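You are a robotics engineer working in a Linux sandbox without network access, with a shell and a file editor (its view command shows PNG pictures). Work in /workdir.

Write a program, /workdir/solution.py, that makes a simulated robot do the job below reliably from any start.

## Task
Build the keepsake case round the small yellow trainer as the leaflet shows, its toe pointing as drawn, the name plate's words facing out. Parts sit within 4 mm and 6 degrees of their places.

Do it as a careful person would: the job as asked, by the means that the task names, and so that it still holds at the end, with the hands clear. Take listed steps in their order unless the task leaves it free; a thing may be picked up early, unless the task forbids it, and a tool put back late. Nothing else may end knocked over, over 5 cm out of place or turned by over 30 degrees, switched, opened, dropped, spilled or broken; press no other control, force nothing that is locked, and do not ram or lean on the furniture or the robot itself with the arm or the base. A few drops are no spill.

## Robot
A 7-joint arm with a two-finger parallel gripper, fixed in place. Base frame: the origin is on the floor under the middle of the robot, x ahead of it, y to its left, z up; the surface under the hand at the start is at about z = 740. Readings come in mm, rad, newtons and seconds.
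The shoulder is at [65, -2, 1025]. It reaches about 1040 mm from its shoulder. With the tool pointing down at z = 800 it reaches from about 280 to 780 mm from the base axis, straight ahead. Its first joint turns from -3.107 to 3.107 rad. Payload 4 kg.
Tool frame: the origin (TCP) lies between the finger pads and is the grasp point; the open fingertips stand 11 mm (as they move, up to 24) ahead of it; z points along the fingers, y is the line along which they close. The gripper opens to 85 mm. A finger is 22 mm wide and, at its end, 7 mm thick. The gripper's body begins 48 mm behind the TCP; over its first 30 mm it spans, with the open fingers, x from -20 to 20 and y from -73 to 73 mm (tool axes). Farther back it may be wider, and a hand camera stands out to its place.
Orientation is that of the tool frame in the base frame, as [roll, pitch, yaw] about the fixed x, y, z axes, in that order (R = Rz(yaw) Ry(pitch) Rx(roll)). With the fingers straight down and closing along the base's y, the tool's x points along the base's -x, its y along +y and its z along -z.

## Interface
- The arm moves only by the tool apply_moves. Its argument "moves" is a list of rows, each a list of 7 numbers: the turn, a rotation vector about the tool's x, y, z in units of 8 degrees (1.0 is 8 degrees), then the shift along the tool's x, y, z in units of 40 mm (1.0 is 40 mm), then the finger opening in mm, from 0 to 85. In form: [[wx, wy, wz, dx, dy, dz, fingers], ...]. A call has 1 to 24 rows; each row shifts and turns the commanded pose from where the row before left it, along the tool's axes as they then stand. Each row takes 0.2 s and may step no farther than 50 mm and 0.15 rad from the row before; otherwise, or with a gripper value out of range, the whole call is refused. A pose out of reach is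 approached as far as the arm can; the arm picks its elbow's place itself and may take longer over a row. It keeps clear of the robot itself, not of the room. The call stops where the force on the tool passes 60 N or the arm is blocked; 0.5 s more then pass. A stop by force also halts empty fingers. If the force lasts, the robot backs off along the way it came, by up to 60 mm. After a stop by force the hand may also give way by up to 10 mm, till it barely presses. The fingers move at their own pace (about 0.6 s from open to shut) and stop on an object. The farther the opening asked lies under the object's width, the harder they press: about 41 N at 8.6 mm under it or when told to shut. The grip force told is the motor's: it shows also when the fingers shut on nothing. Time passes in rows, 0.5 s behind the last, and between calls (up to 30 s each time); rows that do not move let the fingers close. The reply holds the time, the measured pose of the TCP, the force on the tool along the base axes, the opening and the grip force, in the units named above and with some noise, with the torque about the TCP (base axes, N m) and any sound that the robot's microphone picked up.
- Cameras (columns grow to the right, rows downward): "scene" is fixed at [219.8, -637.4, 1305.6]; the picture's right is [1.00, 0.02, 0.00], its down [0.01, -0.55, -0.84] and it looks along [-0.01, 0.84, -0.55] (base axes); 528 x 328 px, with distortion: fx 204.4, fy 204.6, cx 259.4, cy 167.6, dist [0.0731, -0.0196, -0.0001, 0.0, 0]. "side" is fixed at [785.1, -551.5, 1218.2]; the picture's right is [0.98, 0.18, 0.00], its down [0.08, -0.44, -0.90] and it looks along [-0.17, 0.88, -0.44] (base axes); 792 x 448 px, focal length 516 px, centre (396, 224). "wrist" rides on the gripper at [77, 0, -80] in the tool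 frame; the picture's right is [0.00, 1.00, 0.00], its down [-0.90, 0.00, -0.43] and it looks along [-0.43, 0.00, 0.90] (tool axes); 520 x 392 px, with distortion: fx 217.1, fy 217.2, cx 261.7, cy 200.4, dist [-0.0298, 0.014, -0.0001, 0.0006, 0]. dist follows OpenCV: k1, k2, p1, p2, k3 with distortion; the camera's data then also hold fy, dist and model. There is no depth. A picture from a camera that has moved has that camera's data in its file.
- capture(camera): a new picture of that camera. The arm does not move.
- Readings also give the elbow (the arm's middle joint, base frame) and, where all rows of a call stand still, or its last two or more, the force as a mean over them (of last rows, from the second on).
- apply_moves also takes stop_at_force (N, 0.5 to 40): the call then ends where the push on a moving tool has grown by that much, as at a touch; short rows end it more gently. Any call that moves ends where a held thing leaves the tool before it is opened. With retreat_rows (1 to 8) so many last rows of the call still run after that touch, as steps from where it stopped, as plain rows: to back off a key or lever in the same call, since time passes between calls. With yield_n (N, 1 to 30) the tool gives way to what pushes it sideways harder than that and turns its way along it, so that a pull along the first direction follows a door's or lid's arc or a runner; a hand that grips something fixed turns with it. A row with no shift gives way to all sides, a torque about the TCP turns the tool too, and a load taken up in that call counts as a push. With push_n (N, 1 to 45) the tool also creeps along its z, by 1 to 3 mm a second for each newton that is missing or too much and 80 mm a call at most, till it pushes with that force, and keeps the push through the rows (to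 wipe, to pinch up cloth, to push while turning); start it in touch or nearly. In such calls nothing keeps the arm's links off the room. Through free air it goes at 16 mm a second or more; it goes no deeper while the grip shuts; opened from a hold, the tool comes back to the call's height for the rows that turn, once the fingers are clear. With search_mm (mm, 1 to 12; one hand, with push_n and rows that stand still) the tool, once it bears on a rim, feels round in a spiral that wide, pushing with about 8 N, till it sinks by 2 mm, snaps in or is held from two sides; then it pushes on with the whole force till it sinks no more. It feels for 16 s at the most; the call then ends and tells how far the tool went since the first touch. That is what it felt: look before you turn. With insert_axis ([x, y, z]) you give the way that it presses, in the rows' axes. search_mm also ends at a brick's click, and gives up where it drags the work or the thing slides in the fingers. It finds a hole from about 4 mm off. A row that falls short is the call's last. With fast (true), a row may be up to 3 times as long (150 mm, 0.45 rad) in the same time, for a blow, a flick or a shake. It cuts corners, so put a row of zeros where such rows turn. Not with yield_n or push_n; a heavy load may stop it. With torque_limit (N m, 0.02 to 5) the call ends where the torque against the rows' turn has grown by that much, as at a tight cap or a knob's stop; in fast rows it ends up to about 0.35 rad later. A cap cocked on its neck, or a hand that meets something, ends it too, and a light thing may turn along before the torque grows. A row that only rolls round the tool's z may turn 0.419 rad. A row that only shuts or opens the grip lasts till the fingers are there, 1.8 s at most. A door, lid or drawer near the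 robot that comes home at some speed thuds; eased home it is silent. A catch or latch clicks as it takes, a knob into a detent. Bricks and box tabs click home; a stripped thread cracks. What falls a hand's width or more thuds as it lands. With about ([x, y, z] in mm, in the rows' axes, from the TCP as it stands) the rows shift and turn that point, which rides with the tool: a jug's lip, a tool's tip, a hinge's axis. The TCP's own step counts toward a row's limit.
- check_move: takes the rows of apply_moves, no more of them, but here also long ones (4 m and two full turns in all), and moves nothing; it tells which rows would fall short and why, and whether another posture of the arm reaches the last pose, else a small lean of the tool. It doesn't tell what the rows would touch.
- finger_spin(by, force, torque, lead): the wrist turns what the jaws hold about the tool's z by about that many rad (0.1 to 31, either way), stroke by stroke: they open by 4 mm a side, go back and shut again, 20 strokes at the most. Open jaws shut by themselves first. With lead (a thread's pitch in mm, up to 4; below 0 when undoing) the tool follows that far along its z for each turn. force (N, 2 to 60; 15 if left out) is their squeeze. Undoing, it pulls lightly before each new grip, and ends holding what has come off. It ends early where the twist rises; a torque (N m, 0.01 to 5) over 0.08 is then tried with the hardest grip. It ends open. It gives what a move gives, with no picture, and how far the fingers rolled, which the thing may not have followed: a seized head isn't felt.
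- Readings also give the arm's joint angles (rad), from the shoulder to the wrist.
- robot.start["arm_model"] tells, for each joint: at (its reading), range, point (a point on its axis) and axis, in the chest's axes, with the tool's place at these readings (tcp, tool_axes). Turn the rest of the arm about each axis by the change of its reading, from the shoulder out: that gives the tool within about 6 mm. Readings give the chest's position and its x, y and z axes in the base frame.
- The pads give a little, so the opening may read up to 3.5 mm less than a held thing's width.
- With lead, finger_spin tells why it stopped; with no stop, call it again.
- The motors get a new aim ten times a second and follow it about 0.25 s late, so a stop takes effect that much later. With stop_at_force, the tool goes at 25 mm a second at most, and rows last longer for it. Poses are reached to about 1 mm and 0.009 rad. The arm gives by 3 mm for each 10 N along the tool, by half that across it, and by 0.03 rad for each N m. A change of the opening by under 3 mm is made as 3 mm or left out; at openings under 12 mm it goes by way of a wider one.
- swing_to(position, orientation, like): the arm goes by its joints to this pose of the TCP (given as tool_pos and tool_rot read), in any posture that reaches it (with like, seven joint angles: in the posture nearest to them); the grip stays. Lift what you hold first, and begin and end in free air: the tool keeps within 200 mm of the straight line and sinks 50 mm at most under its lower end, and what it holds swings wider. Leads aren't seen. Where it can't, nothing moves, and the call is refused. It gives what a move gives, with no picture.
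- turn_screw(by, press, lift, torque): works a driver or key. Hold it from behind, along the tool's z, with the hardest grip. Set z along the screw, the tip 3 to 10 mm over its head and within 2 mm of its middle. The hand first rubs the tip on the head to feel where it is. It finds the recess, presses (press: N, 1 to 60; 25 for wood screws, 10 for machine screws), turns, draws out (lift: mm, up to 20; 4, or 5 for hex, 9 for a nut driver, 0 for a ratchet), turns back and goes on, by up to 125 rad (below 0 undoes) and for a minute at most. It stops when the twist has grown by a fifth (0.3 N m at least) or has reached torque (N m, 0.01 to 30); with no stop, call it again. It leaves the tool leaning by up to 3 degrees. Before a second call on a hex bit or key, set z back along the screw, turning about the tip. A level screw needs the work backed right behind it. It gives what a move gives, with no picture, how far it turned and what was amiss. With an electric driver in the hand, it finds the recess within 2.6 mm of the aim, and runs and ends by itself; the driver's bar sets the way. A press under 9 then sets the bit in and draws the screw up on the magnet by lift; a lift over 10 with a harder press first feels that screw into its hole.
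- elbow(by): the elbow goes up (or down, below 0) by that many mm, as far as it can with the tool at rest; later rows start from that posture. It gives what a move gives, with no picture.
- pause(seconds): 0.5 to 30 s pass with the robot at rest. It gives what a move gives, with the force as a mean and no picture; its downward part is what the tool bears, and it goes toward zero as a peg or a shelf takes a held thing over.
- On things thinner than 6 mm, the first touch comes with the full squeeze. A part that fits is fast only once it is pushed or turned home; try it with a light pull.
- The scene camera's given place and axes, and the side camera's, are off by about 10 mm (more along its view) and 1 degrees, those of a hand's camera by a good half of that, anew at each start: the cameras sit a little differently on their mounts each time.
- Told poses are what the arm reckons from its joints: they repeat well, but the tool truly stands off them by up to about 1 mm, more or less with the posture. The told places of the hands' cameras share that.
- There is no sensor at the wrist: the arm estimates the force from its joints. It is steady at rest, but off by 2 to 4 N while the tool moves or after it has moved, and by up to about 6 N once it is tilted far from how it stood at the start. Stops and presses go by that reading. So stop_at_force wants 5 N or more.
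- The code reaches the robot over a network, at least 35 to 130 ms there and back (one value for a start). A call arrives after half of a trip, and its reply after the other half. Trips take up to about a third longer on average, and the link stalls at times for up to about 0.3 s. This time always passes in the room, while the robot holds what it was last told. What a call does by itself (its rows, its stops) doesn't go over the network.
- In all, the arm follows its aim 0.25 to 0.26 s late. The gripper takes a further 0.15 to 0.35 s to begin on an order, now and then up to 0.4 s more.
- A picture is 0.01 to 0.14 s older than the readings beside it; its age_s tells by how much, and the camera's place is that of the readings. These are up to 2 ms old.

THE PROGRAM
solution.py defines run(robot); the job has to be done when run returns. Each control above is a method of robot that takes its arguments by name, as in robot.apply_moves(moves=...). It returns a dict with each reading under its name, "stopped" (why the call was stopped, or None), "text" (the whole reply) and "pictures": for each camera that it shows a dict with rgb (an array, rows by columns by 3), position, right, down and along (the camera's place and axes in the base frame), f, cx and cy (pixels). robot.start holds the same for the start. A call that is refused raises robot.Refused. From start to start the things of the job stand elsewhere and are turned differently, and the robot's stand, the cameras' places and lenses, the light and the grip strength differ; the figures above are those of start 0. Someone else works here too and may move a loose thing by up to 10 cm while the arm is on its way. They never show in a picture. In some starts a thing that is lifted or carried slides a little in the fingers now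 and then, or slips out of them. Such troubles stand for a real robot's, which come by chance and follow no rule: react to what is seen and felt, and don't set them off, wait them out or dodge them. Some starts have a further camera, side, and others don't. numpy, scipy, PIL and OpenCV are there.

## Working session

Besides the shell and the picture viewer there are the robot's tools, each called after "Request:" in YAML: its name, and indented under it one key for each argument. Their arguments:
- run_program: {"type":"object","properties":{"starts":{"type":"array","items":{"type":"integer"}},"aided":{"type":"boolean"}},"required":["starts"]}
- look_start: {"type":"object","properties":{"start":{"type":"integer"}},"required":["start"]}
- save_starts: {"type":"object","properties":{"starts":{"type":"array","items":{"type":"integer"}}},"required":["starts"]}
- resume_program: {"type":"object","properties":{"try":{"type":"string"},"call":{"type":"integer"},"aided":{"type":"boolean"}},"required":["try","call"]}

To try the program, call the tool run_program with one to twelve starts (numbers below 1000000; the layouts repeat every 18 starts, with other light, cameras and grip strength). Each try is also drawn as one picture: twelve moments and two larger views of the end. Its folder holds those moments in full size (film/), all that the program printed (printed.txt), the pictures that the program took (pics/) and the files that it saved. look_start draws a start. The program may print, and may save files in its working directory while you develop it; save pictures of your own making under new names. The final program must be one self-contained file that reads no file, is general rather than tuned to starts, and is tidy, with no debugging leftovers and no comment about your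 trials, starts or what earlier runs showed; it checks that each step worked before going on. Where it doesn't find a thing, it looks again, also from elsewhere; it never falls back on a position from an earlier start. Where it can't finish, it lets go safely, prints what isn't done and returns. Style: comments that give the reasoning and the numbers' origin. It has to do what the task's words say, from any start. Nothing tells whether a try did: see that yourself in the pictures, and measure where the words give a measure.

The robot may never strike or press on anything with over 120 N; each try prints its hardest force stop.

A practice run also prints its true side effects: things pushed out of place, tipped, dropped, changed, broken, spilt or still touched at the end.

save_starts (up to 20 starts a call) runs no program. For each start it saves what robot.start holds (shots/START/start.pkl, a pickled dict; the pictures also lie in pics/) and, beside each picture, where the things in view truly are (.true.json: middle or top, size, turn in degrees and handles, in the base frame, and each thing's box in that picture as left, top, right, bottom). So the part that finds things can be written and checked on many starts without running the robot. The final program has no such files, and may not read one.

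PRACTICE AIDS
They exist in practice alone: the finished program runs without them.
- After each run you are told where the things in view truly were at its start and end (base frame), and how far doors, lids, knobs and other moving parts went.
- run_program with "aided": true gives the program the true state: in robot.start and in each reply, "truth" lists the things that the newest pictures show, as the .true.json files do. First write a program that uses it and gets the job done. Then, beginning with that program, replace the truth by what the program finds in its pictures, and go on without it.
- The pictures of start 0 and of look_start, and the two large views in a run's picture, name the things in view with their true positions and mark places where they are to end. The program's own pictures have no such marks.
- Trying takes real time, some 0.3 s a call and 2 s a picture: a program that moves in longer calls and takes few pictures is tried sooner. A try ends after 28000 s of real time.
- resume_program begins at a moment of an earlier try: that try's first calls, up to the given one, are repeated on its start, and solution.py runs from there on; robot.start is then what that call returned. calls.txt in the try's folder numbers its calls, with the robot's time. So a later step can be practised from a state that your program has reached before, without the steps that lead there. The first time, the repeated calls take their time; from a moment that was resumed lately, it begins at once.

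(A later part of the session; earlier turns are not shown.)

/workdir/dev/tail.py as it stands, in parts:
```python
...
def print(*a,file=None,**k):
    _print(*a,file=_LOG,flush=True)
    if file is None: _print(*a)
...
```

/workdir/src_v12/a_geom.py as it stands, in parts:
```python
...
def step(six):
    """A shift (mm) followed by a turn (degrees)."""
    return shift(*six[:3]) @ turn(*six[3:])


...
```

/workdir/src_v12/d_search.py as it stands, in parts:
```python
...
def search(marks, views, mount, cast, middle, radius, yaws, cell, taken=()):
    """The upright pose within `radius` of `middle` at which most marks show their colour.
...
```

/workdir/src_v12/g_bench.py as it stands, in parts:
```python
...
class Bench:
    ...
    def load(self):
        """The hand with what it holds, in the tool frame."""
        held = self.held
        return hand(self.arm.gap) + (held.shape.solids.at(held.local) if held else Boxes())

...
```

```bash
cd /workdir; sed -n 75,135p /tmp/rp129.txt | cut -c1-170; grep -n "" runs/038_start129/calls.txt | sed -n 268,420p | cut -c1-160
```

```text
  v32 placed: trainer {sup 0.86/0.85 n203 d [ 0.2 -0.1 -0.2  0.   0.  -0.3]} [ 0.19 -0.11 -0.2   0.    0.   -0.26]
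  v33 confirm: rack {sup 0.99/0.97 n81 d [ 0.2 -0.6 -0.2  0.   0.   0. ]}
  v33 twins: left pane [0.84]
  v33 located: left pane {sup 0.84/0.84 n108 d [-0.   0.   0.1  0.   0.  -0. ]}
  v33 plan: left pane 5.5 27 2 [ -4.44   0.   -12.8  177.27   0.    31.26]
  v34 before the grip: left pane {sup 0.81/0.81 n213 d [ 0.  -0.3  0.2 -0.1  0.  -0.1]} {sup 0.86/0.85 n104 d [ 0.4 -0.5 -0.1 -0.1  0.  -0.4]}
  v35 gripped: left pane 3 {sup 1.00/1.00 n36 d [-7.9 -0.9 -2.1  0.3 -1.1 -0.2]}
  v35 plan: left pane 5.4 1 2 [ -4.44   0.   -12.8  177.27   0.    31.26]
  v36 hover: left pane
  v36 confirm: base {sup 0.97/0.94 n163 d [ 0.  -0.1 -0.1  0.   0.  -0. ]}
  v37 confirm: base {sup 0.90/0.81 n207 d [-0.1  0.2 -0.1  0.   0.  -0.1]}
  v38 confirm: rack {sup 1.00/1.00 n81 d [-0.1  0.2 -0.1  0.   0.  -0. ]}
  v38 twins: right pane [0.67]
  v38 located: right pane {sup 0.67/0.59 n108 d [0.  0.  0.1 0.  0.  0. ]}
  v38 plan: right pane 1.0 15 2 [  0.     0.   -12.02 180.     0.     0.  ]
  v39 before the grip: right pane {sup 0.72/0.60 n261 d [ 0.  -0.3  0.3 -0.   0.  -0.1]} {sup 0.82/0.82 n153 d [ 1.8 -0.4 -0.  -0.1  0.  -0.1]}
  v40 gripped: right pane 3 {sup 0.72/0.66 n97 d [-1.3 -0.9 -1.3 -0.   2.4  0.2]}
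  v40 plan: right pane 1.0 1 2 [  0.     0.   -12.02 180.     0.     0.  ]
  v41 hover: right pane
  v41 confirm: base {sup 0.91/0.90 n177 d [-0.5 -0.   0.   0.   0.   0.1]}
Trouble with the right pane: does not go in (replay).
  v41 plan: right pane 2.6 1 1 [  0.     0.   -12.02 180.     0.     0.  ]
  v41 rest: right pane [509.24 496.48 849.51   0.     0.    58.34] [0. 0. 1.] 4 tilt 0.1 0.0
  v42 confirm: rack {sup 1.00/1.00 n96 d [-0.1 -0.2 -0.2  0.   0.   0. ]}
  v43 confirm: rack {sup 1.00/1.00 n80 d [ 0.3  0.2 -0.   0.   0.  -0.1]}
  v43 twins: right pane [0.63]
  v43 twins: right pane [0.5]
  v43 twins: right pane [0.54]
  v43 twins: right pane [0.49]
  v43 twins: right pane [0.45]
  v43 located: right pane {sup 0.63/0.63 n111 d [ 0.1 -0.2  0.  -0.1  0.   0. ]}
  v43 plan: right pane 1.0 19 2 [  0.     0.   -12.02 180.     0.     0.  ]
  v44 before the grip: right pane {sup 0.64/0.64 n266 d [-1.  -0.2  0.1 -1.1  0.   0.6]} {sup 0.86/0.86 n156 d [ 0.  -0.1 -0.   0.   0.   0.2]}
  v45 gripped: right pane 3 {sup 0.73/0.73 n94 d [-2.3 -0.2 -1.  -0.3  1.4 -0.1]}
  v45 plan: right pane 1.0 1 2 [  0.     0.   -12.02 180.     0.     0.  ]
  v46 hover: right pane
  v46 confirm: base {sup 0.41/0.35 n181 d [ 4.6 -5.1  0.3  0.   0.  -1.1]}
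  v48 twins: base [0.88, 0.57]
  v48 found again: base {sup 0.88/0.76 n438 d [ 0.  -0.  -0.2  0.   0.  -0. ]}
  v48 plan: right pane 1.0 1 2 [  0.     0.   -12.02 180.     0.     0.  ]
  v49 hover: right pane
  v49 confirm: base {sup 0.90/0.87 n177 d [-0.1  0.4  0.4  0.   0.  -0.1]}
Trouble with the right pane: does not go in (replay).
  v49 plan: right pane 2.6 1 1 [  0.     0.   -12.02 180.     0.     0.  ]
  v49 rest: right pane [510.09 496.24 849.12   0.     0.    58.95] [0. 0. 1.] 4 tilt 0.3 0.0
  v50 confirm: rack {sup 1.00/1.00 n96 d [-0.3 -0.5 -0.   0.   0.  -0. ]}
  v51 confirm: rack {sup 1.00/1.00 n81 d [ 0.   0.4  0.1  0.   0.  -0.1]}
  v51 twins: right pane [0.46]
  v51 twins: right pane [0.4]
  v51 twins: right pane [0.72]
  v51 twins: right pane [0.33]
  v51 twins: right pane [0.48]
  v51 located: right pane {sup 0.72/0.72 n109 d [0.  0.1 0.  0.  0.  0. ]}
  v51 plan: right pane 1.0 20 2 [  0.     0.   -12.02 180.     0.     0.  ]
  v52 before the grip: right pane {sup 0.75/0.75 n262 d [ 0.2 -0.3  0.2 -0.1  0.  -0.1]} {sup 0.80/0.70 n153 d [ 0.4  0.   0.1  0.   0.  -0. ]}
  v53 gripped: right pane 3 {sup 0.57/0.37 n97 d [ 4.8 -1.1  2.2 -0.1 -3.4  0.3]}
  v53 plan: right pane 1.0 1 2 [  0.     0.   -12.02 180.     0.     0.  ]
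  v54 call 431: pose differs by 209
  v53 slipped: right pane [528.69 219.45 980.    -0.    -0.   -29.46] [514.47 504.41 849.24   0.     0.    58.28]
Trouble with the right pane: the right pane slipped out of the fingers.
  v54 confirm: rack {sup 1.00/1.00 n79 d [ 0.4 -0.1 -0.   0.   0.   0.1]}
268:268 519.6 s swing_to
269:269 520.7 s pause
270:270 520.7 s capture
271:271 526.6 s swing_to
272:272 530.9 s apply_moves
273:273 533.5 s apply_moves
274:274 534.5 s pause
275:275 537.6 s apply_moves
276:276 540.2 s apply_moves
277:277 541.3 s apply_moves
278:278 543.3 s apply_moves
279:279 544.4 s apply_moves
280:280 549.9 s swing_to
281:281 550.9 s pause
282:282 551.0 s capture
283:283 552.4 s apply_moves
284:284 557.8 s swing_to
285:285 559.9 s apply_moves
286:286 560.9 s pause
287:287 561.0 s capture
288:288 564.0 s apply_moves
289:289 565.1 s apply_moves
290:290 566.1 s pause
291:291 567.2 s pause
292:292 567.2 s capture
293:293 569.2 s apply_moves
294:294 571.7 s apply_moves
295:295 575.5 s swing_to
296:296 576.9 s apply_moves
297:297 577.9 s pause
298:298 578.0 s capture
299:299 579.0 s apply_moves
300:300 580.9 s swing_to
301:301 582.0 s pause
302:302 582.0 s capture
303:303 587.7 s swing_to
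304:304 588.8 s pause
305:305 588.8 s capture
306:306 595.9 s swing_to
307:307 597.4 s apply_moves
308:308 598.4 s pause
309:309 598.5 s capture
310:310 599.5 s apply_moves
311:311 600.5 s pause
312:312 603.6 s apply_moves
313:313 605.6 s apply_moves
314:314 607.4 s apply_moves
315:315 608.4 s apply_moves
316:316 609.4 s pause
317:317 611.5 s apply_moves
318:318 612.9 s apply_moves
319:319 614.5 s apply_moves
320:320 615.7 s apply_moves
321:321 616.7 s pause
322:322 618.9 s apply_moves
323:323 621.2 s apply_moves
324:324 623.6 s apply_moves
325:325 624.5 s apply_moves
326:326 625.5 s pause
327:327 627.5 s apply_moves
328:328 629.9 s apply_moves
329:329 632.3 s apply_moves
330:330 633.1 s apply_moves
331:331 634.1 s pause
332:332 636.2 s apply_moves
333:333 638.7 s apply_moves
334:334 641.3 s apply_moves
335:335 642.2 s apply_moves
336:336 643.3 s pause
337:337 645.2 s apply_moves
338:338 647.1 s apply_moves
339:339 649.4 s apply_moves
340:340 650.3 s apply_moves
341:341 651.4 s pause
342:342 653.3 s apply_moves
343:343 655.8 s apply_moves
344:344 658.2 s apply_moves
345:345 658.9 s apply_moves
346:346 660.0 s pause
347:347 661.9 s apply_moves
348:348 665.8 s apply_moves
349:349 670.0 s apply_moves
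350:350 670.8 s apply_moves
351:351 671.8 s pause
352:352 674.0 s apply_moves
353:353 677.9 s apply_moves
354:354 680.5 s apply_moves
355:355 683.2 s swing_to
356:356 684.2 s pause
357:357 684.2 s capture
358:358 690.2 s swing_to
359:359 694.6 s apply_moves
360:360 696.9 s apply_moves
361:361 698.0 s pause
362:362 701.1 s apply_moves
363:363 703.7 s apply_moves
364:364 705.1 s apply_moves
365:365 707.0 s apply_moves
366:366 708.0 s apply_moves
367:367 713.5 s swing_to
368:368 714.5 s pause
369:369 714.6 s capture
370:370 716.2 s apply_moves
371:371 721.6 s swing_to
372:372 723.7 s apply_moves
373:373 724.7 s pause
374:374 724.8 s capture
375:375 727.6 s apply_moves
376:376 728.8 s apply_moves
377:377 729.8 s pause
378:378 730.8 s pause
379:379 730.9 s capture
380:380 732.9 s apply_moves
381:381 735.8 s apply_moves
382:382 737.9 s swing_to
383:383 738.9 s apply_moves
384:384 740.8 s swing_to
385:385 741.8 s pause
386:386 741.8 s capture
387:387 743.3 s apply_moves
388:388 746.1 s swing_to
389:389 748.2 s apply_moves
390:390 749.2 s pause
391:391 749.3 s capture
392:392 752.4 s apply_moves
393:393 756.3 s swing_to
394:394 757.1 s apply_moves
395:395 758.1 s pause
396:396 758.1 s capture
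397:397 758.9 s apply_moves
398:398 762.9 s swing_to
399:399 763.9 s pause
400:400 763.9 s capture
401:401 765.1 s swing_to
402:402 774.6 s swing_to
403:403 775.7 s swing_to
404:404 776.7 s pause
405:405 776.8 s capture
406:406 779.9 s swing_to
407:407 780.7 s apply_moves
408:408 781.7 s pause
409:409 781.7 s capture
410:410 795.5 s swing_to
411:411 796.5 s pause
412:412 796.5 s capture
413:413 797.3 s swing_to
414:414 798.4 s pause
415:415 798.4 s capture
416:416 799.7 s swing_to
417:417 805.6 s swing_to
418:418 806.8 s swing_to
419:419 807.8 s pause
420:420 807.9 s capture
```

```bash
cd /workdir; cat src/e_fit.py src/c_see.py; cat dev/sheet.py
```

```text
# --------------------------------------------------------------------------- measuring by edges

class Trace:
    """A model's edges as points in one view, and how sharp the picture is across each."""

    PITCH = 0.25  # pixels between the samples across an edge

    def __init__(self, view, mount, edges, solids, reach):
        lengths = np.linalg.norm(edges[:, 1] - edges[:, 0], axis=1)
        counts = np.clip(lengths / 3, 2, 24).astype(int)
        which = np.repeat(np.arange(len(edges)), counts)
        share = np.concatenate([(np.arange(count) + 1) / (count + 1) for count in counts])
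        ways = (edges[:, 1] - edges[:, 0])[which]
        points = edges[which, 0] + share[:, None] * ways
        pixels = view.pixels(points, mount)
        along = view.pixels(points + ways / lengths[which, None], mount) - pixels
        scale = np.linalg.norm(along, axis=1)
        shown = view.shows(points, mount) & ~solids.hide(view.eye(mount), points) & (scale > 0.15)
        self.view, self.points, self.pixels = view, points[shown], pixels[shown]
        self.which = which[shown]
        along = along[shown] / scale[shown, None]
        self.across = np.column_stack([along[:, 1], -along[:, 0]])
        self.offsets = np.arange(-reach, reach + self.PITCH / 2, self.PITCH)
        self.strength = np.zeros((len(self.points), len(self.offsets)), np.float32)
        self.dark = np.zeros(len(self.points), bool)
        if shown.any():
            # The change of colour over 1.5 pixels, three lines side by side against the grain.
            spots = np.arange(-reach - 0.75, reach + 0.75 + self.PITCH / 2, self.PITCH)
            lines = self.pixels[:, None] + spots[:, None] * self.across[:, None]
            colour = sum(sample(view.image, lines + side * along[:, None]) for side in (-1, 0, 1)) / 3
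            self.strength = np.linalg.norm(colour[:, 6:] - colour[:, :-6], axis=2)
            self.dark = colour[..., :3].max((1, 2)) < 60

    def slopes(self, frame, mount):
        """Pixels across each edge for a unit of step() of the thing in `frame`, and of the mount."""
        moved = [self.view.pixels(carry(frame @ step(unit) @ inv(frame), self.points), mount)
                 for unit in 0.01 * np.eye(6)]
        moved += [self.view.pixels(self.points, mount @ step(unit)) for unit in 0.01 * np.eye(6)]
        return ((np.array(moved) - self.pixels) * self.across).sum(2).T / 0.01

    def nearest(self, least):
        """For each point, the offset of the best edge, nearer ones preferred, and if there is one."""
        g, rows = self.strength, np.arange(len(self.points))
        peak = (g[:, 1:-1] >= g[:, :-2]) & (g[:, 1:-1] > g[:, 2:]) & (g[:, 1:-1] > least)
        nearness = 1 / (1 + (2 * self.offsets[1:-1] / self.offsets[-1]) ** 2)
        k = (peak * np.sqrt(g[:, 1:-1]) * nearness).argmax(1) + 1
        a, b, c = g[rows, k - 1], g[rows, k], g[rows, k + 1]
        return self.offsets[k] + self.PITCH * (a - c) / np.minimum(2 * (a - 2 * b + c), -1e-6), peak.any(1)


class Fit:
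    """Moves a model until its edges lie on those in the views.

    It is free to move by step() in `frame`, about as far as the six `spread` values say (0: not
    at all). With `hunt`, every place within that many spreads is tried before it is refined.
    """

    LEAST = 9.0   # the weakest change of colour that counts as an edge; the grain makes about 4
    NOISE = 0.6   # pixels; more than an edge point's scatter, as neighbours share their errors
    CHANCE = 0.3  # the support that stray edges alone give a model

    def __init__(self, edges, solids, pose, others, views, mount, frame, spread,
                 hunt=0.0, reaches=(3, 2, 1.5, 1.5), mount_spread=(0,) * 6):
        self.model, self.others, self.views = (edges, solids), others, views
        self.start, self.start_mount, self.frame = pose, mount, frame
        self.spread = np.r_[spread, mount_spread].astype(float)
        self.change = np.zeros(12)
        if hunt:
            self.hunt(hunt)
        for reach in reaches:
            self.refine(reach)
        traces = self.traces(1.5)
        found = [trace.nearest(self.LEAST) for trace in traces]
        self.hits = np.concatenate([there & (np.abs(offset) < 0.8) for offset, there in found])
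        # An edge that isn't found in deep shadow says little against the fit.
        counts = np.where(np.concatenate([trace.dark for trace in traces]) & ~self.hits, 0.3, 1)
        self.support = self.hits.sum() / max(counts.sum(), 12)
        # A model that is off along its length still finds its long edges, so those along its x and
        # along its y are also counted apart. Edges under 8 mm are too short to be told apart.
        spans = np.abs(edges[:, 1] - edges[:, 0])[np.concatenate([trace.which for trace in traces])]
        groups = [(spans.argmax(1) == way) & (spans.max(1) > 8) for way in (0, 1)]
        self.weakest = min([self.support] + [self.hits[group].sum() / counts[group].sum()
                                             for group in groups if group.sum() >= 9])

    @property
    def pose(self):
        return self.frame @ step(self.change[:6]) @ inv(self.frame) @ self.start

    @property
    def mount(self):
        return self.start_mount @ step(self.change[6:])

    def traces(self, reach):
        edges, solids = self.model
        return [Trace(view, self.mount, carry(self.pose, edges), solids.at(self.pose) + self.others, reach)
                for view in self.views]

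    def slopes(self, traces):
        frame = self.frame @ step(self.change[:6])
        return np.concatenate([trace.slopes(frame, self.mount) for trace in traces])

    def hunt(self, spreads):
        """Try a grid, about a pixel fine, over the three freedoms that move the edges most."""
        slopes = self.slopes(self.traces(1))
        if len(slopes) < 6:
            return
        sweep = np.sqrt((slopes ** 2).mean(0)) * self.spread * spreads
        free = [k for k in np.argsort(-sweep)[:3] if sweep[k] > 0]
        grid = np.array(list(itertools.product(*[
            np.linspace(-1, 1, 2 * int(min(sweep[k], 15)) + 3) * self.spread[k] * spreads for k in free])))
        reach = int(min(np.abs(slopes[:, free]).dot(grid[-1]).max(), 60)) + 2
        strength = np.concatenate([trace.strength for trace in self.traces(reach)])
        strength = strength / (strength + 2 * self.LEAST)   # a faint edge counts nearly like a bold one
        score = -0.002 * len(slopes) * ((grid / self.spread[free]) ** 2).sum(1)
        for slope, profile in zip(slopes[:, free], strength):
            spots = np.round((grid @ slope + reach) / Trace.PITCH).astype(int)
            score += profile[np.clip(spots, 0, len(profile) - 1)]
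        self.change[free] = grid[score.argmax()]

    def refine(self, reach):
        """Least squares on the edges found within `reach` pixels, stray ones weighted down."""
        traces = self.traces(reach)
        offsets, there = map(np.concatenate, zip(*[trace.nearest(self.LEAST) for trace in traces]))
        free = self.spread > 0
        slopes, offsets = self.slopes(traces)[there][:, free], offsets[there]
        prior, change = self.spread[free] ** -2, np.zeros(free.sum())
        for _ in range(5):
            weight = self.NOISE ** -2 / (1 + ((offsets - slopes @ change) / (reach / 3)) ** 2)
            normal = slopes.T @ (slopes * weight[:, None]) + np.diag(prior)
            change = np.linalg.solve(normal, slopes.T @ (weight * offsets) - prior * self.change[free])
        self.change[free] += change
        self.doubt = np.zeros(12)
        self.doubt[free] = np.sqrt(np.diag(np.linalg.inv(normal)))


# --------------------------------------------------------------------------- pictures

class View:
    """A picture of the wrist camera, with the hand as it stood."""

    def __init__(self, picture, tool, opening):
        self.rgb = picture['rgb']
        self.image = self.rgb.astype(np.float32)
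        self.tool, self.opening = tool, opening
        self.focal = np.array([picture['f'], picture.get('fy', picture['f'])])
        self.centre = np.array([picture['cx'], picture['cy']])
        self.dist = picture.get('dist', [0.0] * 5)
        self.in_front = fingers(opening).at(tool)

    def behind(self, solids):
        """The same view, knowing of more that is in the way."""
        view = copy.copy(self)
        view.in_front = self.in_front + solids
        return view

    def keen(self):
        """The same view with the redness as a fourth colour, which is what a pane changes most."""
        view = copy.copy(self)
        view.image = np.dstack([0.7 * self.image, 400 * chroma(self)[..., 0]])
        return view

    def pixels(self, points, mount):
        """Where points (..., 3) show; `mount` is the camera's pose in the tool frame."""
        local = carry(inv(self.tool @ mount), points)
        depth = np.maximum(local[..., 2], 1.0)
        x, y = np.clip(local[..., 0] / depth, -2, 2), np.clip(local[..., 1] / depth, -2, 2)
        k1, k2, p1, p2, k3 = self.dist
        r = x * x + y * y
        gain = 1 + r * (k1 + r * (k2 + r * k3))
        bent = [x * gain + 2 * p1 * x * y + p2 * (r + 2 * x * x),
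                y * gain + p1 * (r + 2 * y * y) + 2 * p2 * x * y]
        return np.stack(bent, -1) * self.focal + self.centre

    def rays(self, mount):
        """The line of sight of every pixel, as a unit vector."""
        pixels = np.indices(self.rgb.shape[1::-1], float).T.reshape(-1, 1, 2)
        flat = cv2.undistortPoints((pixels - self.centre) / self.focal, np.eye(3), np.array(self.dist))
        rays = np.c_[flat[:, 0], np.ones(len(flat))] @ (self.tool @ mount)[:3, :3].T
        return (rays / np.linalg.norm(rays, axis=1)[:, None]).reshape(self.rgb.shape)

    def eye(self, mount):
        return (self.tool @ mount)[:3, 3]

    def shows(self, points, mount):
        """Which points (n, 3) are in the picture and not behind the fingers."""
        pixels = self.pixels(points, mount)
        inside = ((pixels > 3) & (pixels < np.array(self.rgb.shape[1::-1]) - 4)).all(1)
        inside[inside] = ~self.in_front.hide(self.eye(mount), points[inside], slack=-1.5)
        return inside


def told_mount(picture, tool):
    """The wrist camera's pose in the tool frame as told, which is off by up to some 12 mm."""
    camera = shift(*picture['position'])
    axes = np.column_stack([picture['right'], picture['down'], picture['along']])
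    camera[:3, :3] = Rotation.from_matrix(axes).as_matrix()
    return inv(tool) @ camera


def sample(image, pixels):
    """The image's values at pixels (rows, columns, 2), between the pixel centres too."""
    return cv2.remap(image, pixels.astype(np.float32), None, cv2.INTER_CUBIC,
                     borderMode=cv2.BORDER_REPLICATE)

exec(open('/workdir/dev/rp.py').read())
def sheet(run,ks,out,cols=3,scale=1):
    R=recorded(run); ims=[]
    for k in ks:
        im=R[k][1]['rgb'][...,::-1].copy(); cv2.putText(im,'v%d c%d'%(k,R[k][0]),(5,385),0,0.6,(0,255,255),2); ims.append(im); print(k,R[k][0],R[k][2][:3,3].round(),round(180-tilt_of(R[k][2])),round(yaw_of(R[k][2])))
    mont(ims,out,cols=cols,scale=scale)
if sys.argv[1:]: sheet(sys.argv[1],[int(k) for k in sys.argv[2:]],'/tmp/m.png')
```

```bash
cd /workdir; python3 dev/sheet.py 038_start129 37 38 39 40 41 42 43 44 45 46 47 48
```

```text
37 237 [560. 333. 923.] 0 -25
38 240 [470. 519. 924.] 0 -31
39 245 [509. 495. 885.] 0 58
40 250 [509. 495. 836.] 0 58
41 257 [545. 217. 967.] 0 -25
42 308 [355. 507. 989.] 0 -32
43 321 [470. 519. 924.] 0 -32
44 327 [510. 495. 885.] 0 58
45 332 [510. 494. 835.] 0 59
46 338 [545. 217. 969.] 0 -25
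47 342 [ 534.  333. 1068.] 0 -14
48 346 [ 581.  258. 1068.] 0 76
```

View /tmp/m.png

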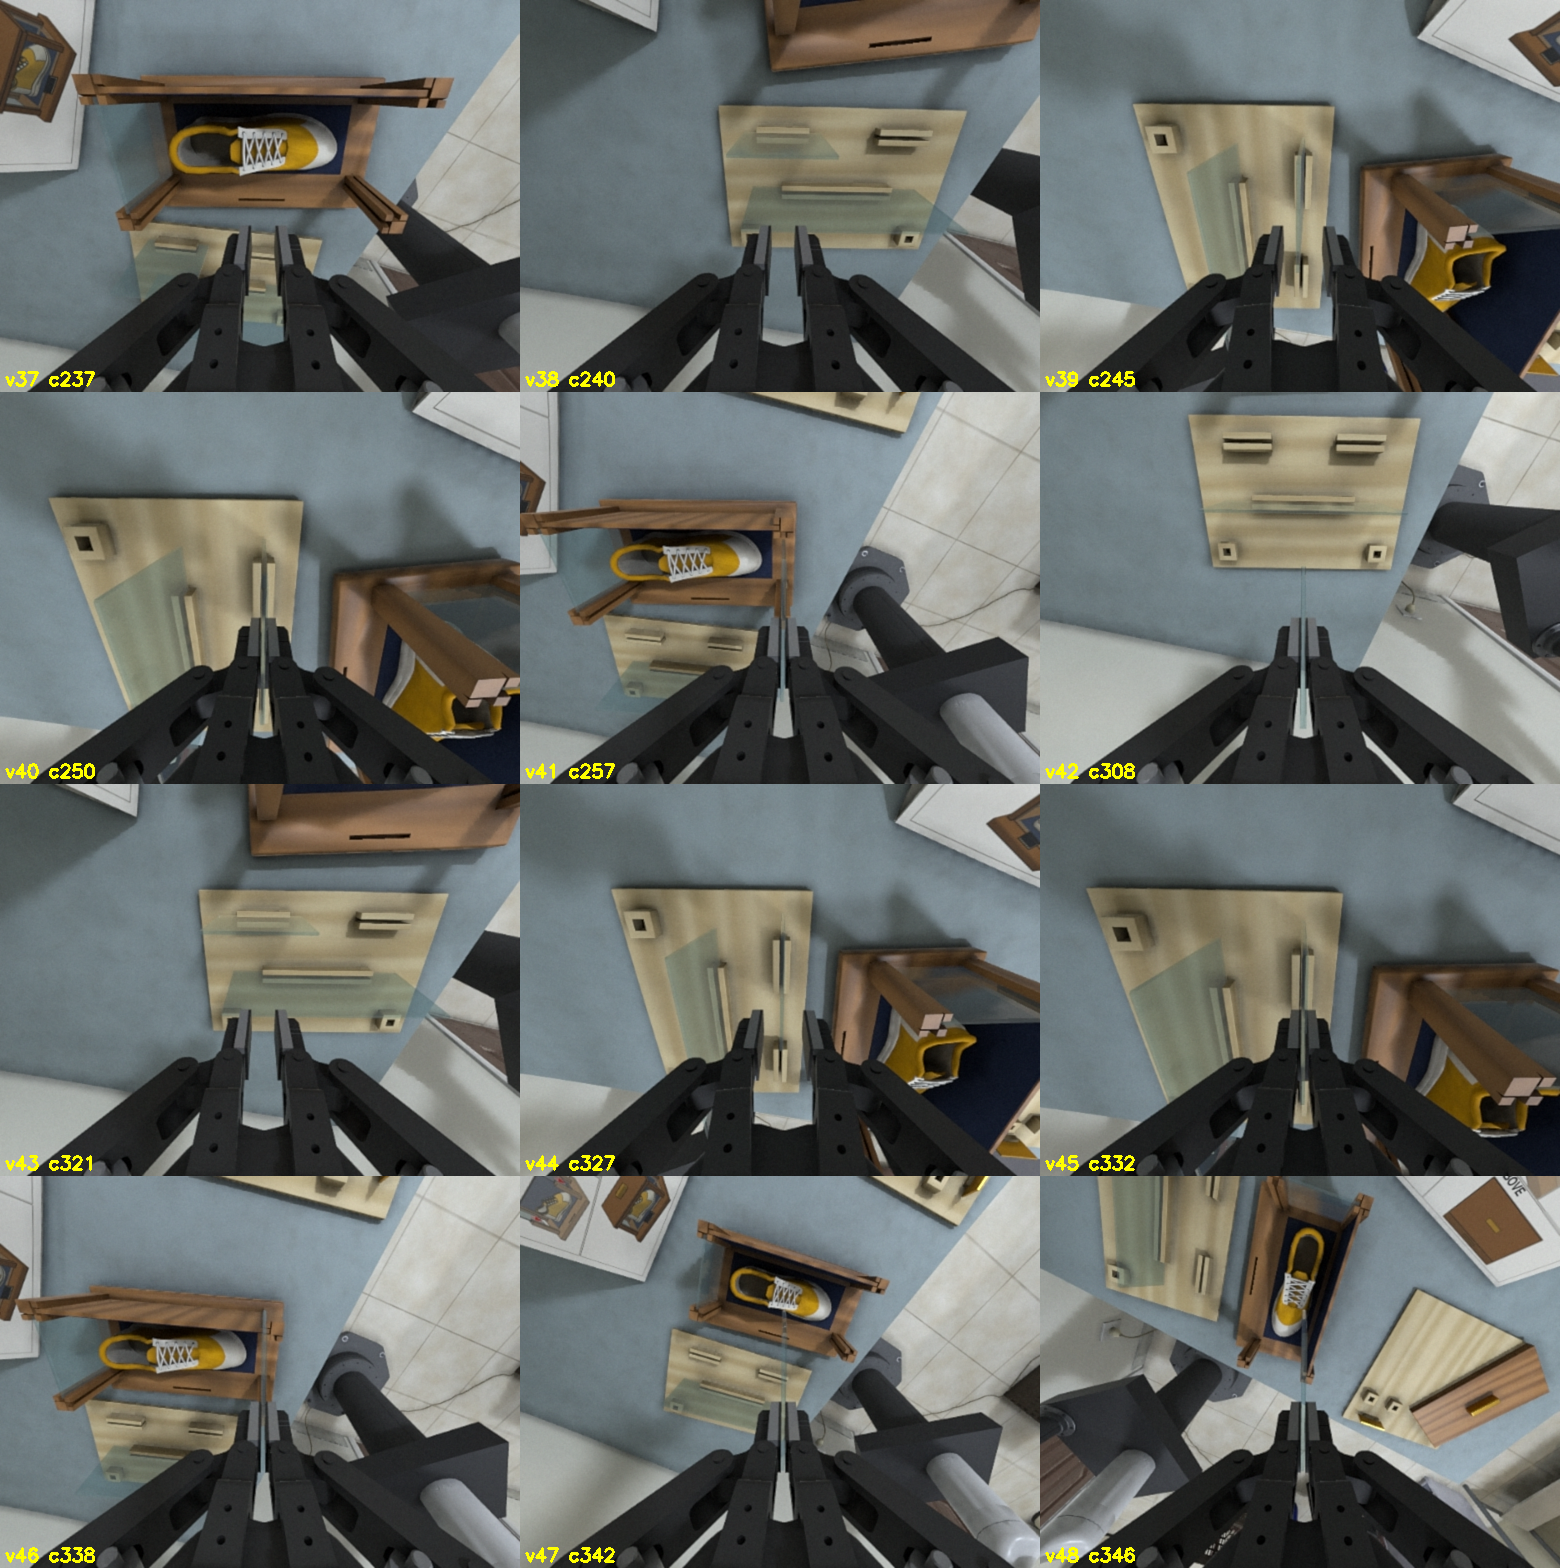

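```bash
cd /workdir; python3 - <<'E'
import glob,re,pickle
import numpy as np
exec(open('src/a_geom.py').read())
for f in sorted(glob.glob('runs/*/log.txt')):
    plan={}; gr={}
    for l in open(f):
        m=re.search(r'plan: (.*?) [\d.inf]+ \d+ \d+ \[(.*)\]',l)
        if m: plan[m[1]]=m[2]
        m=re.search(r'gripped: (.*?) [\d.]+ \{.*believed TRUE-EST\[(\S+) (\S+) (\S+) yaw (\S+) tilt (\S+)\]',l)
        if m: gr[m[1]]=m.groups()[1:]
        m=re.search(r' *(\S+) v\d+ hover: (.*?) believed TRUE-EST\[(\S+) (\S+) (\S+) yaw (\S+) tilt (\S+)\]',l)
        if not m or m[2] in('trainer',): continue
        x,y,z,yaw,t=map(float,m.groups()[2:])
        if (max(abs(x),abs(y),abs(z))>2.4 or t>1.5) and t<100 and m[2] in plan:
            P=step(np.array(plan[m[2]].split(),float))
            print(f[5:-8],m[1],m[2],'off',x,y,z,'tilt',t,'| at grip',gr.get(m[2]),'| tool z',P[:3,2].round(2),'at',P[:3,3].round())
E
```

```text
021_start10 263.1 back wall off -0.0 0.2 -5.7 tilt 0.0 | at grip None | tool z [ 0.  0. -1.] at [  0.   0. -12.]
022_start48 391.1 back wall off 0.5 -0.0 -5.7 tilt 0.0 | at grip None | tool z [ 0. -0. -1.] at [  0.   0. -12.]
022_start48 514.3 right post off 0.1 0.0 -4.5 tilt 0.0 | at grip None | tool z [ 0. -0. -1.] at [  0.   0. -10.]
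022_start49 122.8 back wall off -0.5 0.2 -4.8 tilt 0.0 | at grip None | tool z [ 0.17  0.   -0.98] at [ -2.   0. -12.]
022_start49 347.0 left pane off -1.0 -0.0 -6.9 tilt 0.0 | at grip None | tool z [ 0. -0. -1.] at [  0.   0. -12.]
022_start49 401.0 right pane off 0.1 0.3 -8.0 tilt 0.0 | at grip None | tool z [ 0.17  0.   -0.98] at [ -2.   0. -12.]
022_start49 456.8 long pane off 0.7 -0.1 -11.9 tilt 0.0 | at grip None | tool z [ 0. -0. -1.] at [  0.   0. -12.]
022_start50 442.1 back wall off 0.1 1.0 -13.7 tilt 0.0 | at grip None | tool z [ 0. -0. -1.] at [  0.   0. -12.]
022_start53 121.7 back wall off -0.3 0.2 -5.9 tilt 0.0 | at grip None | tool z [ 0.  0. -1.] at [  0.   0. -12.]
022_start53 184.2 left post off -0.2 -0.4 -3.5 tilt 1.0 | at grip None | tool z [ 0.  0. -1.] at [  0.   0. -10.]
022_start53 483.3 long pane off 0.3 0.4 -4.1 tilt 0.0 | at grip None | tool z [ 0. -0. -1.] at [  0.   0. -12.]
022_start53 615.5 lid off 0.6 -0.0 -5.5 tilt 0.0 | at grip None | tool z [ 0.17  0.   -0.98] at [-2.  0.  6.]
022_start53 718.6 lid off 0.6 -0.0 -4.2 tilt 0.0 | at grip None | tool z [ 0.17  0.   -0.98] at [-2.  0.  6.]
022_start54 417.2 left pane off 1.6 0.4 -3.4 tilt 4.0 | at grip None | tool z [ 0.5   0.   -0.87] at [  9.   0. -14.]
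022_start54 547.2 left pane off 3.2 0.2 -5.1 tilt 10.0 | at grip None | tool z [ 0.5   0.   -0.87] at [  9.   0. -14.]
022_start59 361.6 left pane off 0.1 0.4 -4.1 tilt 0.0 | at grip None | tool z [ 0. -0. -1.] at [  0.   0. -12.]
022_start59 544.7 name plate off 0.8 -1.5 -3.7 tilt 0.0 | at grip None | tool z [-0.    0.09 -1.  ] at [ 0. -1.  2.]
023_start50 113.8 back wall off -0.0 0.4 -11.4 tilt 0.0 | at grip ('-0.9', '0.4', '-0.4', '-0.1', '0') | tool z [ 0. -0. -1.] at [  0.   0. -12.]
023_start50 609.7 lid off -0.3 0.6 -4.0 tilt 1.0 | at grip ('0.4', '1.1', '0.3', '0.5', '2') | tool z [ 0.34  0.   -0.94] at [-4.  0.  6.]
023_start54 119.8 back wall off 0.6 0.2 -7.3 tilt 0.0 | at grip ('0.1', '-0.4', '-0.6', '-0.2', '0') | tool z [ 0.  0. -1.] at [  0.   0. -12.]
023_start55 222.9 right post off 0.8 -0.3 -2.5 tilt 0.0 | at grip ('-0.4', '1.2', '-0.0', '1.0', '0') | tool z [ 0. -0. -1.] at [  0.   0. -10.]
023_start58 116.3 back wall off -0.3 0.4 -21.2 tilt 0.0 | at grip ('-0.1', '0.0', '-1.3', '-0.2', '0') | tool z [ 0. -0. -1.] at [  0.   0. -12.]
023_start58 488.9 right pane off 1.8 0.2 -1.8 tilt 4.0 | at grip ('0.5', '0.3', '0.6', '-0.2', '0') | tool z [ 0.5   0.   -0.87] at [  9.   0. -14.]
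023_start58 682.5 long pane off -0.2 0.1 -21.0 tilt 0.0 | at grip ('-0.6', '0.6', '0.5', '-0.1', '0') | tool z [ 0. -0. -1.] at [  0.   0. -12.]
023_start58 763.9 name plate off -0.0 1.3 -5.0 tilt 0.0 | at grip ('-0.3', '0.5', '-0.2', '-0.6', '0') | tool z [-0.  0. -1.] at [0. 0. 2.]
023_start62 113.0 back wall off 0.5 -0.3 -5.3 tilt 0.0 | at grip ('0.2', '-0.2', '-0.4', '0.1', '0') | tool z [ 0. -0. -1.] at [  0.   0. -12.]
023_start62 375.9 left pane off -0.9 0.2 -19.2 tilt 0.0 | at grip ('-0.0', '0.1', '-0.2', '0.3', '0') | tool z [ 0. -0. -1.] at [  0.   0. -12.]
025_start13 114.3 back wall off -0.6 -0.7 -6.7 tilt 0.0 | at grip ('-1.4', '-0.2', '-0.3', '-0.2', '0') | tool z [ 0.17  0.   -0.98] at [ -2.   0. -12.]
025_start25 673.5 right pane off 1.4 -0.1 -3.0 tilt 0.0 | at grip ('0.5', '-0.3', '-3.2', '-0.5', '3') | tool z [ 0. -0. -1.] at [  0.   0. -12.]
025_start9 525.9 right pane off -7.3 0.0 -0.2 tilt 0.0 | at grip ('-7.2', '-0.2', '0.3', '0.2', '0') | tool z [ 0. -0. -1.] at [  0.   0. -12.]
031_start91 117.8 back wall off -1.4 0.4 -7.7 tilt 0.0 | at grip ('-0.7', '-0.2', '-0.8', '0.4', '0') | tool z [ 0. -0. -1.] at [  0.   0. -12.]
034_start100 125.8 back wall off -0.7 0.1 -14.5 tilt 0.0 | at grip ('-0.3', '-0.6', '-0.3', '-0.3', '0') | tool z [ 0.  0. -1.] at [  0.   0. -12.]
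034_start100 290.4 right post off -0.1 0.4 -3.4 tilt 0.0 | at grip ('0.2', '-0.1', '-0.0', '0.1', '0') | tool z [-0.  0. -1.] at [  0.   0. -10.]
034_start102 355.2 right post off -0.9 0.1 -3.5 tilt 0.0 | at grip ('1.0', '-0.5', '-0.7', '0.9', '0') | tool z [ 0. -0. -1.] at [  0.   0. -10.]
034_start102 774.0 lid off 0.1 0.0 -4.8 tilt 0.0 | at grip ('-0.4', '0.4', '-0.2', '-0.3', '4') | tool z [-0.34  0.   -0.94] at [4. 0. 6.]
034_start105 121.5 back wall off -0.7 -0.3 -4.4 tilt 0.0 | at grip ('0.1', '0.1', '-1.4', '-0.2', '0') | tool z [ 0. -0. -1.] at [  0.   0. -12.]
034_start105 542.5 right pane off 0.2 0.3 -7.2 tilt 0.0 | at grip ('-0.4', '0.1', '0.3', '0.4', '0') | tool z [ 0. -0. -1.] at [  0.   0. -12.]
034_start106 119.9 back wall off -0.0 0.5 -5.5 tilt 0.0 | at grip ('0.0', '-0.6', '-0.4', '-0.2', '0') | tool z [ 0. -0. -1.] at [  0.   0. -12.]
034_start106 537.5 right post off -0.2 0.4 -2.5 tilt 0.0 | at grip ('0.7', '0.1', '-0.5', '0.1', '0') | tool z [ 0. -0. -1.] at [  0.   0. -10.]
034_start106 783.4 long pane off -0.8 0.1 -28.9 tilt 0.0 | at grip ('0.5', '-0.2', '-0.1', '-0.3', '0') | tool z [ 0. -0. -1.] at [  0.   0. -12.]
034_start106 938.9 lid off -1.0 -0.0 -8.9 tilt 0.0 | at grip ('-1.3', '0.5', '0.9', '0.2', '3') | tool z [-0.64  0.   -0.77] at [8. 0. 7.]
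035_start105 603.2 lid off -1.1 0.4 -7.2 tilt 0.0 | at grip ('-0.5', '-0.6', '-0.5', '-0.3', '0') | tool z [ 0. -0. -1.] at [0. 0. 7.]
035_start111 437.4 right pane off 5.9 -0.1 -11.9 tilt 0.0 | at grip ('-0.1', '0.3', '-0.1', '0.2', '0') | tool z [ 0. -0. -1.] at [  0.   0. -12.]
035_start111 545.0 right pane off 0.6 -0.1 -6.2 tilt 0.0 | at grip ('0.1', '0.1', '-0.3', '-0.6', '0') | tool z [ 0. -0. -1.] at [  0.   0. -12.]
039_start10 508.6 left pane off 0.1 -0.0 -5.2 tilt 1.0 | at grip ('-0.0', '0.2', '0.5', '0.0', '0') | tool z [-0.34  0.   -0.94] at [  4.   0. -13.]
039_start10 628.6 long pane off 0.2 -0.0 -4.4 tilt 0.0 | at grip ('0.4', '0.8', '0.6', '-0.4', '0') | tool z [ 0. -0. -1.] at [  0.   0. -12.]
```

```bash
cd /workdir; cat dev/exp_res.py dev/exp_build.py; sed -n 250,310p runs/038_start129/calls.txt | tr '\n' ';'; python3 - <<'E'
import pickle,numpy as np
np.set_printoptions(precision=1,suppress=True)
d=pickle.load(open('/tmp/038_start129.pkl','rb'))
for k in (41,42,46,49,50):
    T=d['V'][k][0]; print(k,{n:(T[n][:3,3],round(np.degrees(np.arctan2(T[n][1,0],T[n][0,0])),1)) for n in ('base','right pane')})
E
```

```text
# ---- practice only: go on from a moment of an earlier try
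def _rebuild(robot,run,view,name):
    V=_pk.load(open(f'/workdir/runs/{run}/views.pkl','rb')); k=int(run.split('start')[1])
    robot.start=_pk.load(open(f'/workdir/shots/{k%18}/start.pkl','rb'))
    job=Job(robot); T=V[view]['things']; job.mount=V[view]['mount']
    job.arm.rest_a_moment(); job.arm.aim=job.arm.pose; job.arm.opening=max(job.arm.gap,20)
    job.cast=table_chroma([View(v['pic']['wrist'],v['tool'],v['gap']) for v in V[:4]])
    for t in job.things: t.put(T[t.name])
    for p in job.parts:
        if p.name==name: part=p; p.astray=p.doubtful=True; p.taken_from=(p.holder.pose@p.home,p.holder) if p.holder else (p.pose,None)
        elif any(np.abs(job.base.pose@q-p.pose).max()<3 for q in p.places): p.put(p.pose,job.base); p.place=p.places[0]
        elif p.holder and np.abs(p.holder.pose@p.home-p.pose).max()<5: p.put(p.pose,p.holder)
    if hasattr(job,'mind_the_room'): job.mind_the_room()
    return job,part
def _truth(job,part,tag=''):
    job.shoot(); c=(part.pose@part.shape.middle)[:3,3]
    L=sorted([t for t in _D['last_truth'] if t['name']==_NAMES[part.name]],key=lambda t:np.linalg.norm(t['centre']-c))
    print(tag,[(t['centre'],t['yaw'],t['tilt']) for t in L[:1]],'F',job.arm.force,'gap',job.arm.gap)
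def _run(robot):
    job,part=_rebuild(robot,*CASE)
    try: job.build_in(part); print('built in')
    except Stuck as t: print('Stuck',t)
    job.stand_clear()
250 483.6 s apply_moves;251 486.3 s apply_moves;252 489.1 s apply_moves;253 489.9 s apply_moves;254 490.9 s pause;255 492.9 s apply_moves;256 495.7 s apply_moves;257 498.7 s apply_moves;258 499.4 s apply_moves;259 500.5 s pause;260 502.4 s apply_moves;261 505.1 s apply_moves;262 507.9 s apply_moves;263 508.9 s apply_moves;264 509.9 s pause;265 511.8 s apply_moves;266 514.6 s apply_moves;267 516.7 s apply_moves;268 519.6 s swing_to;269 520.7 s pause;270 520.7 s capture;271 526.6 s swing_to;272 530.9 s apply_moves;273 533.5 s apply_moves;274 534.5 s pause;275 537.6 s apply_moves;276 540.2 s apply_moves;277 541.3 s apply_moves;278 543.3 s apply_moves;279 544.4 s apply_moves;280 549.9 s swing_to;281 550.9 s pause;282 551.0 s capture;283 552.4 s apply_moves;284 557.8 s swing_to;285 559.9 s apply_moves;286 560.9 s pause;287 561.0 s capture;288 564.0 s apply_moves;289 565.1 s apply_moves;290 566.1 s pause;291 567.2 s pause;292 567.2 s capture;293 569.2 s apply_moves;294 571.7 s apply_moves;295 575.5 s swing_to;296 576.9 s apply_moves;297 577.9 s pause;298 578.0 s capture;299 579.0 s apply_moves;300 580.9 s swing_to;301 582.0 s pause;302 582.0 s capture;303 587.7 s swing_to;304 588.8 s pause;305 588.8 s capture;306 595.9 s swing_to;307 597.4 s apply_moves;308 598.4 s pause;309 598.5 s capture;310 599.5 s apply_moves;41 {'base': (array([595.2, 318.4, 760. ]), np.float64(-115.3)), 'right pane': (array([544.7, 216.5, 979.5]), np.float64(-25.0))}
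42 {'base': (array([595.4, 318.8, 760. ]), np.float64(-115.1)), 'right pane': (array([ 355.5,  507. , 1000.7]), np.float64(-31.6))}
46 {'base': (array([595.4, 318.8, 760. ]), np.float64(-115.1)), 'right pane': (array([545.4, 217. , 980.5]), np.float64(-25.0))}
49 {'base': (array([583.9, 318. , 759.3]), np.float64(-119.4)), 'right pane': (array([526.8, 220.3, 979.9]), np.float64(-29.1))}
50 {'base': (array([584.3, 317.8, 760. ]), np.float64(-119.5)), 'right pane': (array([355.1, 506.7, 999.8]), np.float64(-31.6))}
```

```bash
cd /workdir; grep capture runs/038_start129/calls.txt | sed -n '39,44p'; sed -n 205,250p runs/038_start129/calls.txt | tr '\n' ';'
python3 - <<'E'
import pickle
d=pickle.load(open('/tmp/038_start129.pkl','rb')); pickle.dump(d,open('/workdir/dev/038_start129.pkl','wb'))
E
```

```text
206 404.7 s capture
211 414.6 s capture
216 420.7 s capture
222 431.4 s capture
270 520.7 s capture
282 551.0 s capture
205 404.7 s pause;206 404.7 s capture;207 406.0 s apply_moves;208 411.4 s swing_to;209 413.5 s apply_moves;210 414.5 s pause;211 414.6 s capture;212 417.4 s apply_moves;213 418.6 s apply_moves;214 419.6 s pause;215 420.6 s pause;216 420.7 s capture;217 422.6 s apply_moves;218 425.2 s apply_moves;219 428.9 s swing_to;220 430.4 s apply_moves;221 431.4 s pause;222 431.4 s capture;223 432.4 s apply_moves;224 433.5 s pause;225 436.6 s apply_moves;226 439.6 s apply_moves;227 442.4 s apply_moves;228 443.3 s apply_moves;229 444.4 s pause;230 446.3 s apply_moves;231 448.8 s apply_moves;232 451.6 s apply_moves;233 452.8 s apply_moves;234 453.8 s pause;235 455.8 s apply_moves;236 458.5 s apply_moves;237 461.3 s apply_moves;238 462.1 s apply_moves;239 463.1 s pause;240 465.0 s apply_moves;241 467.7 s apply_moves;242 470.5 s apply_moves;243 471.3 s apply_moves;244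 472.3 s pause;245 474.2 s apply_moves;246 476.9 s apply_moves;247 479.7 s apply_moves;248 480.6 s apply_moves;249 481.6 s pause;250 483.6 s apply_moves;
```

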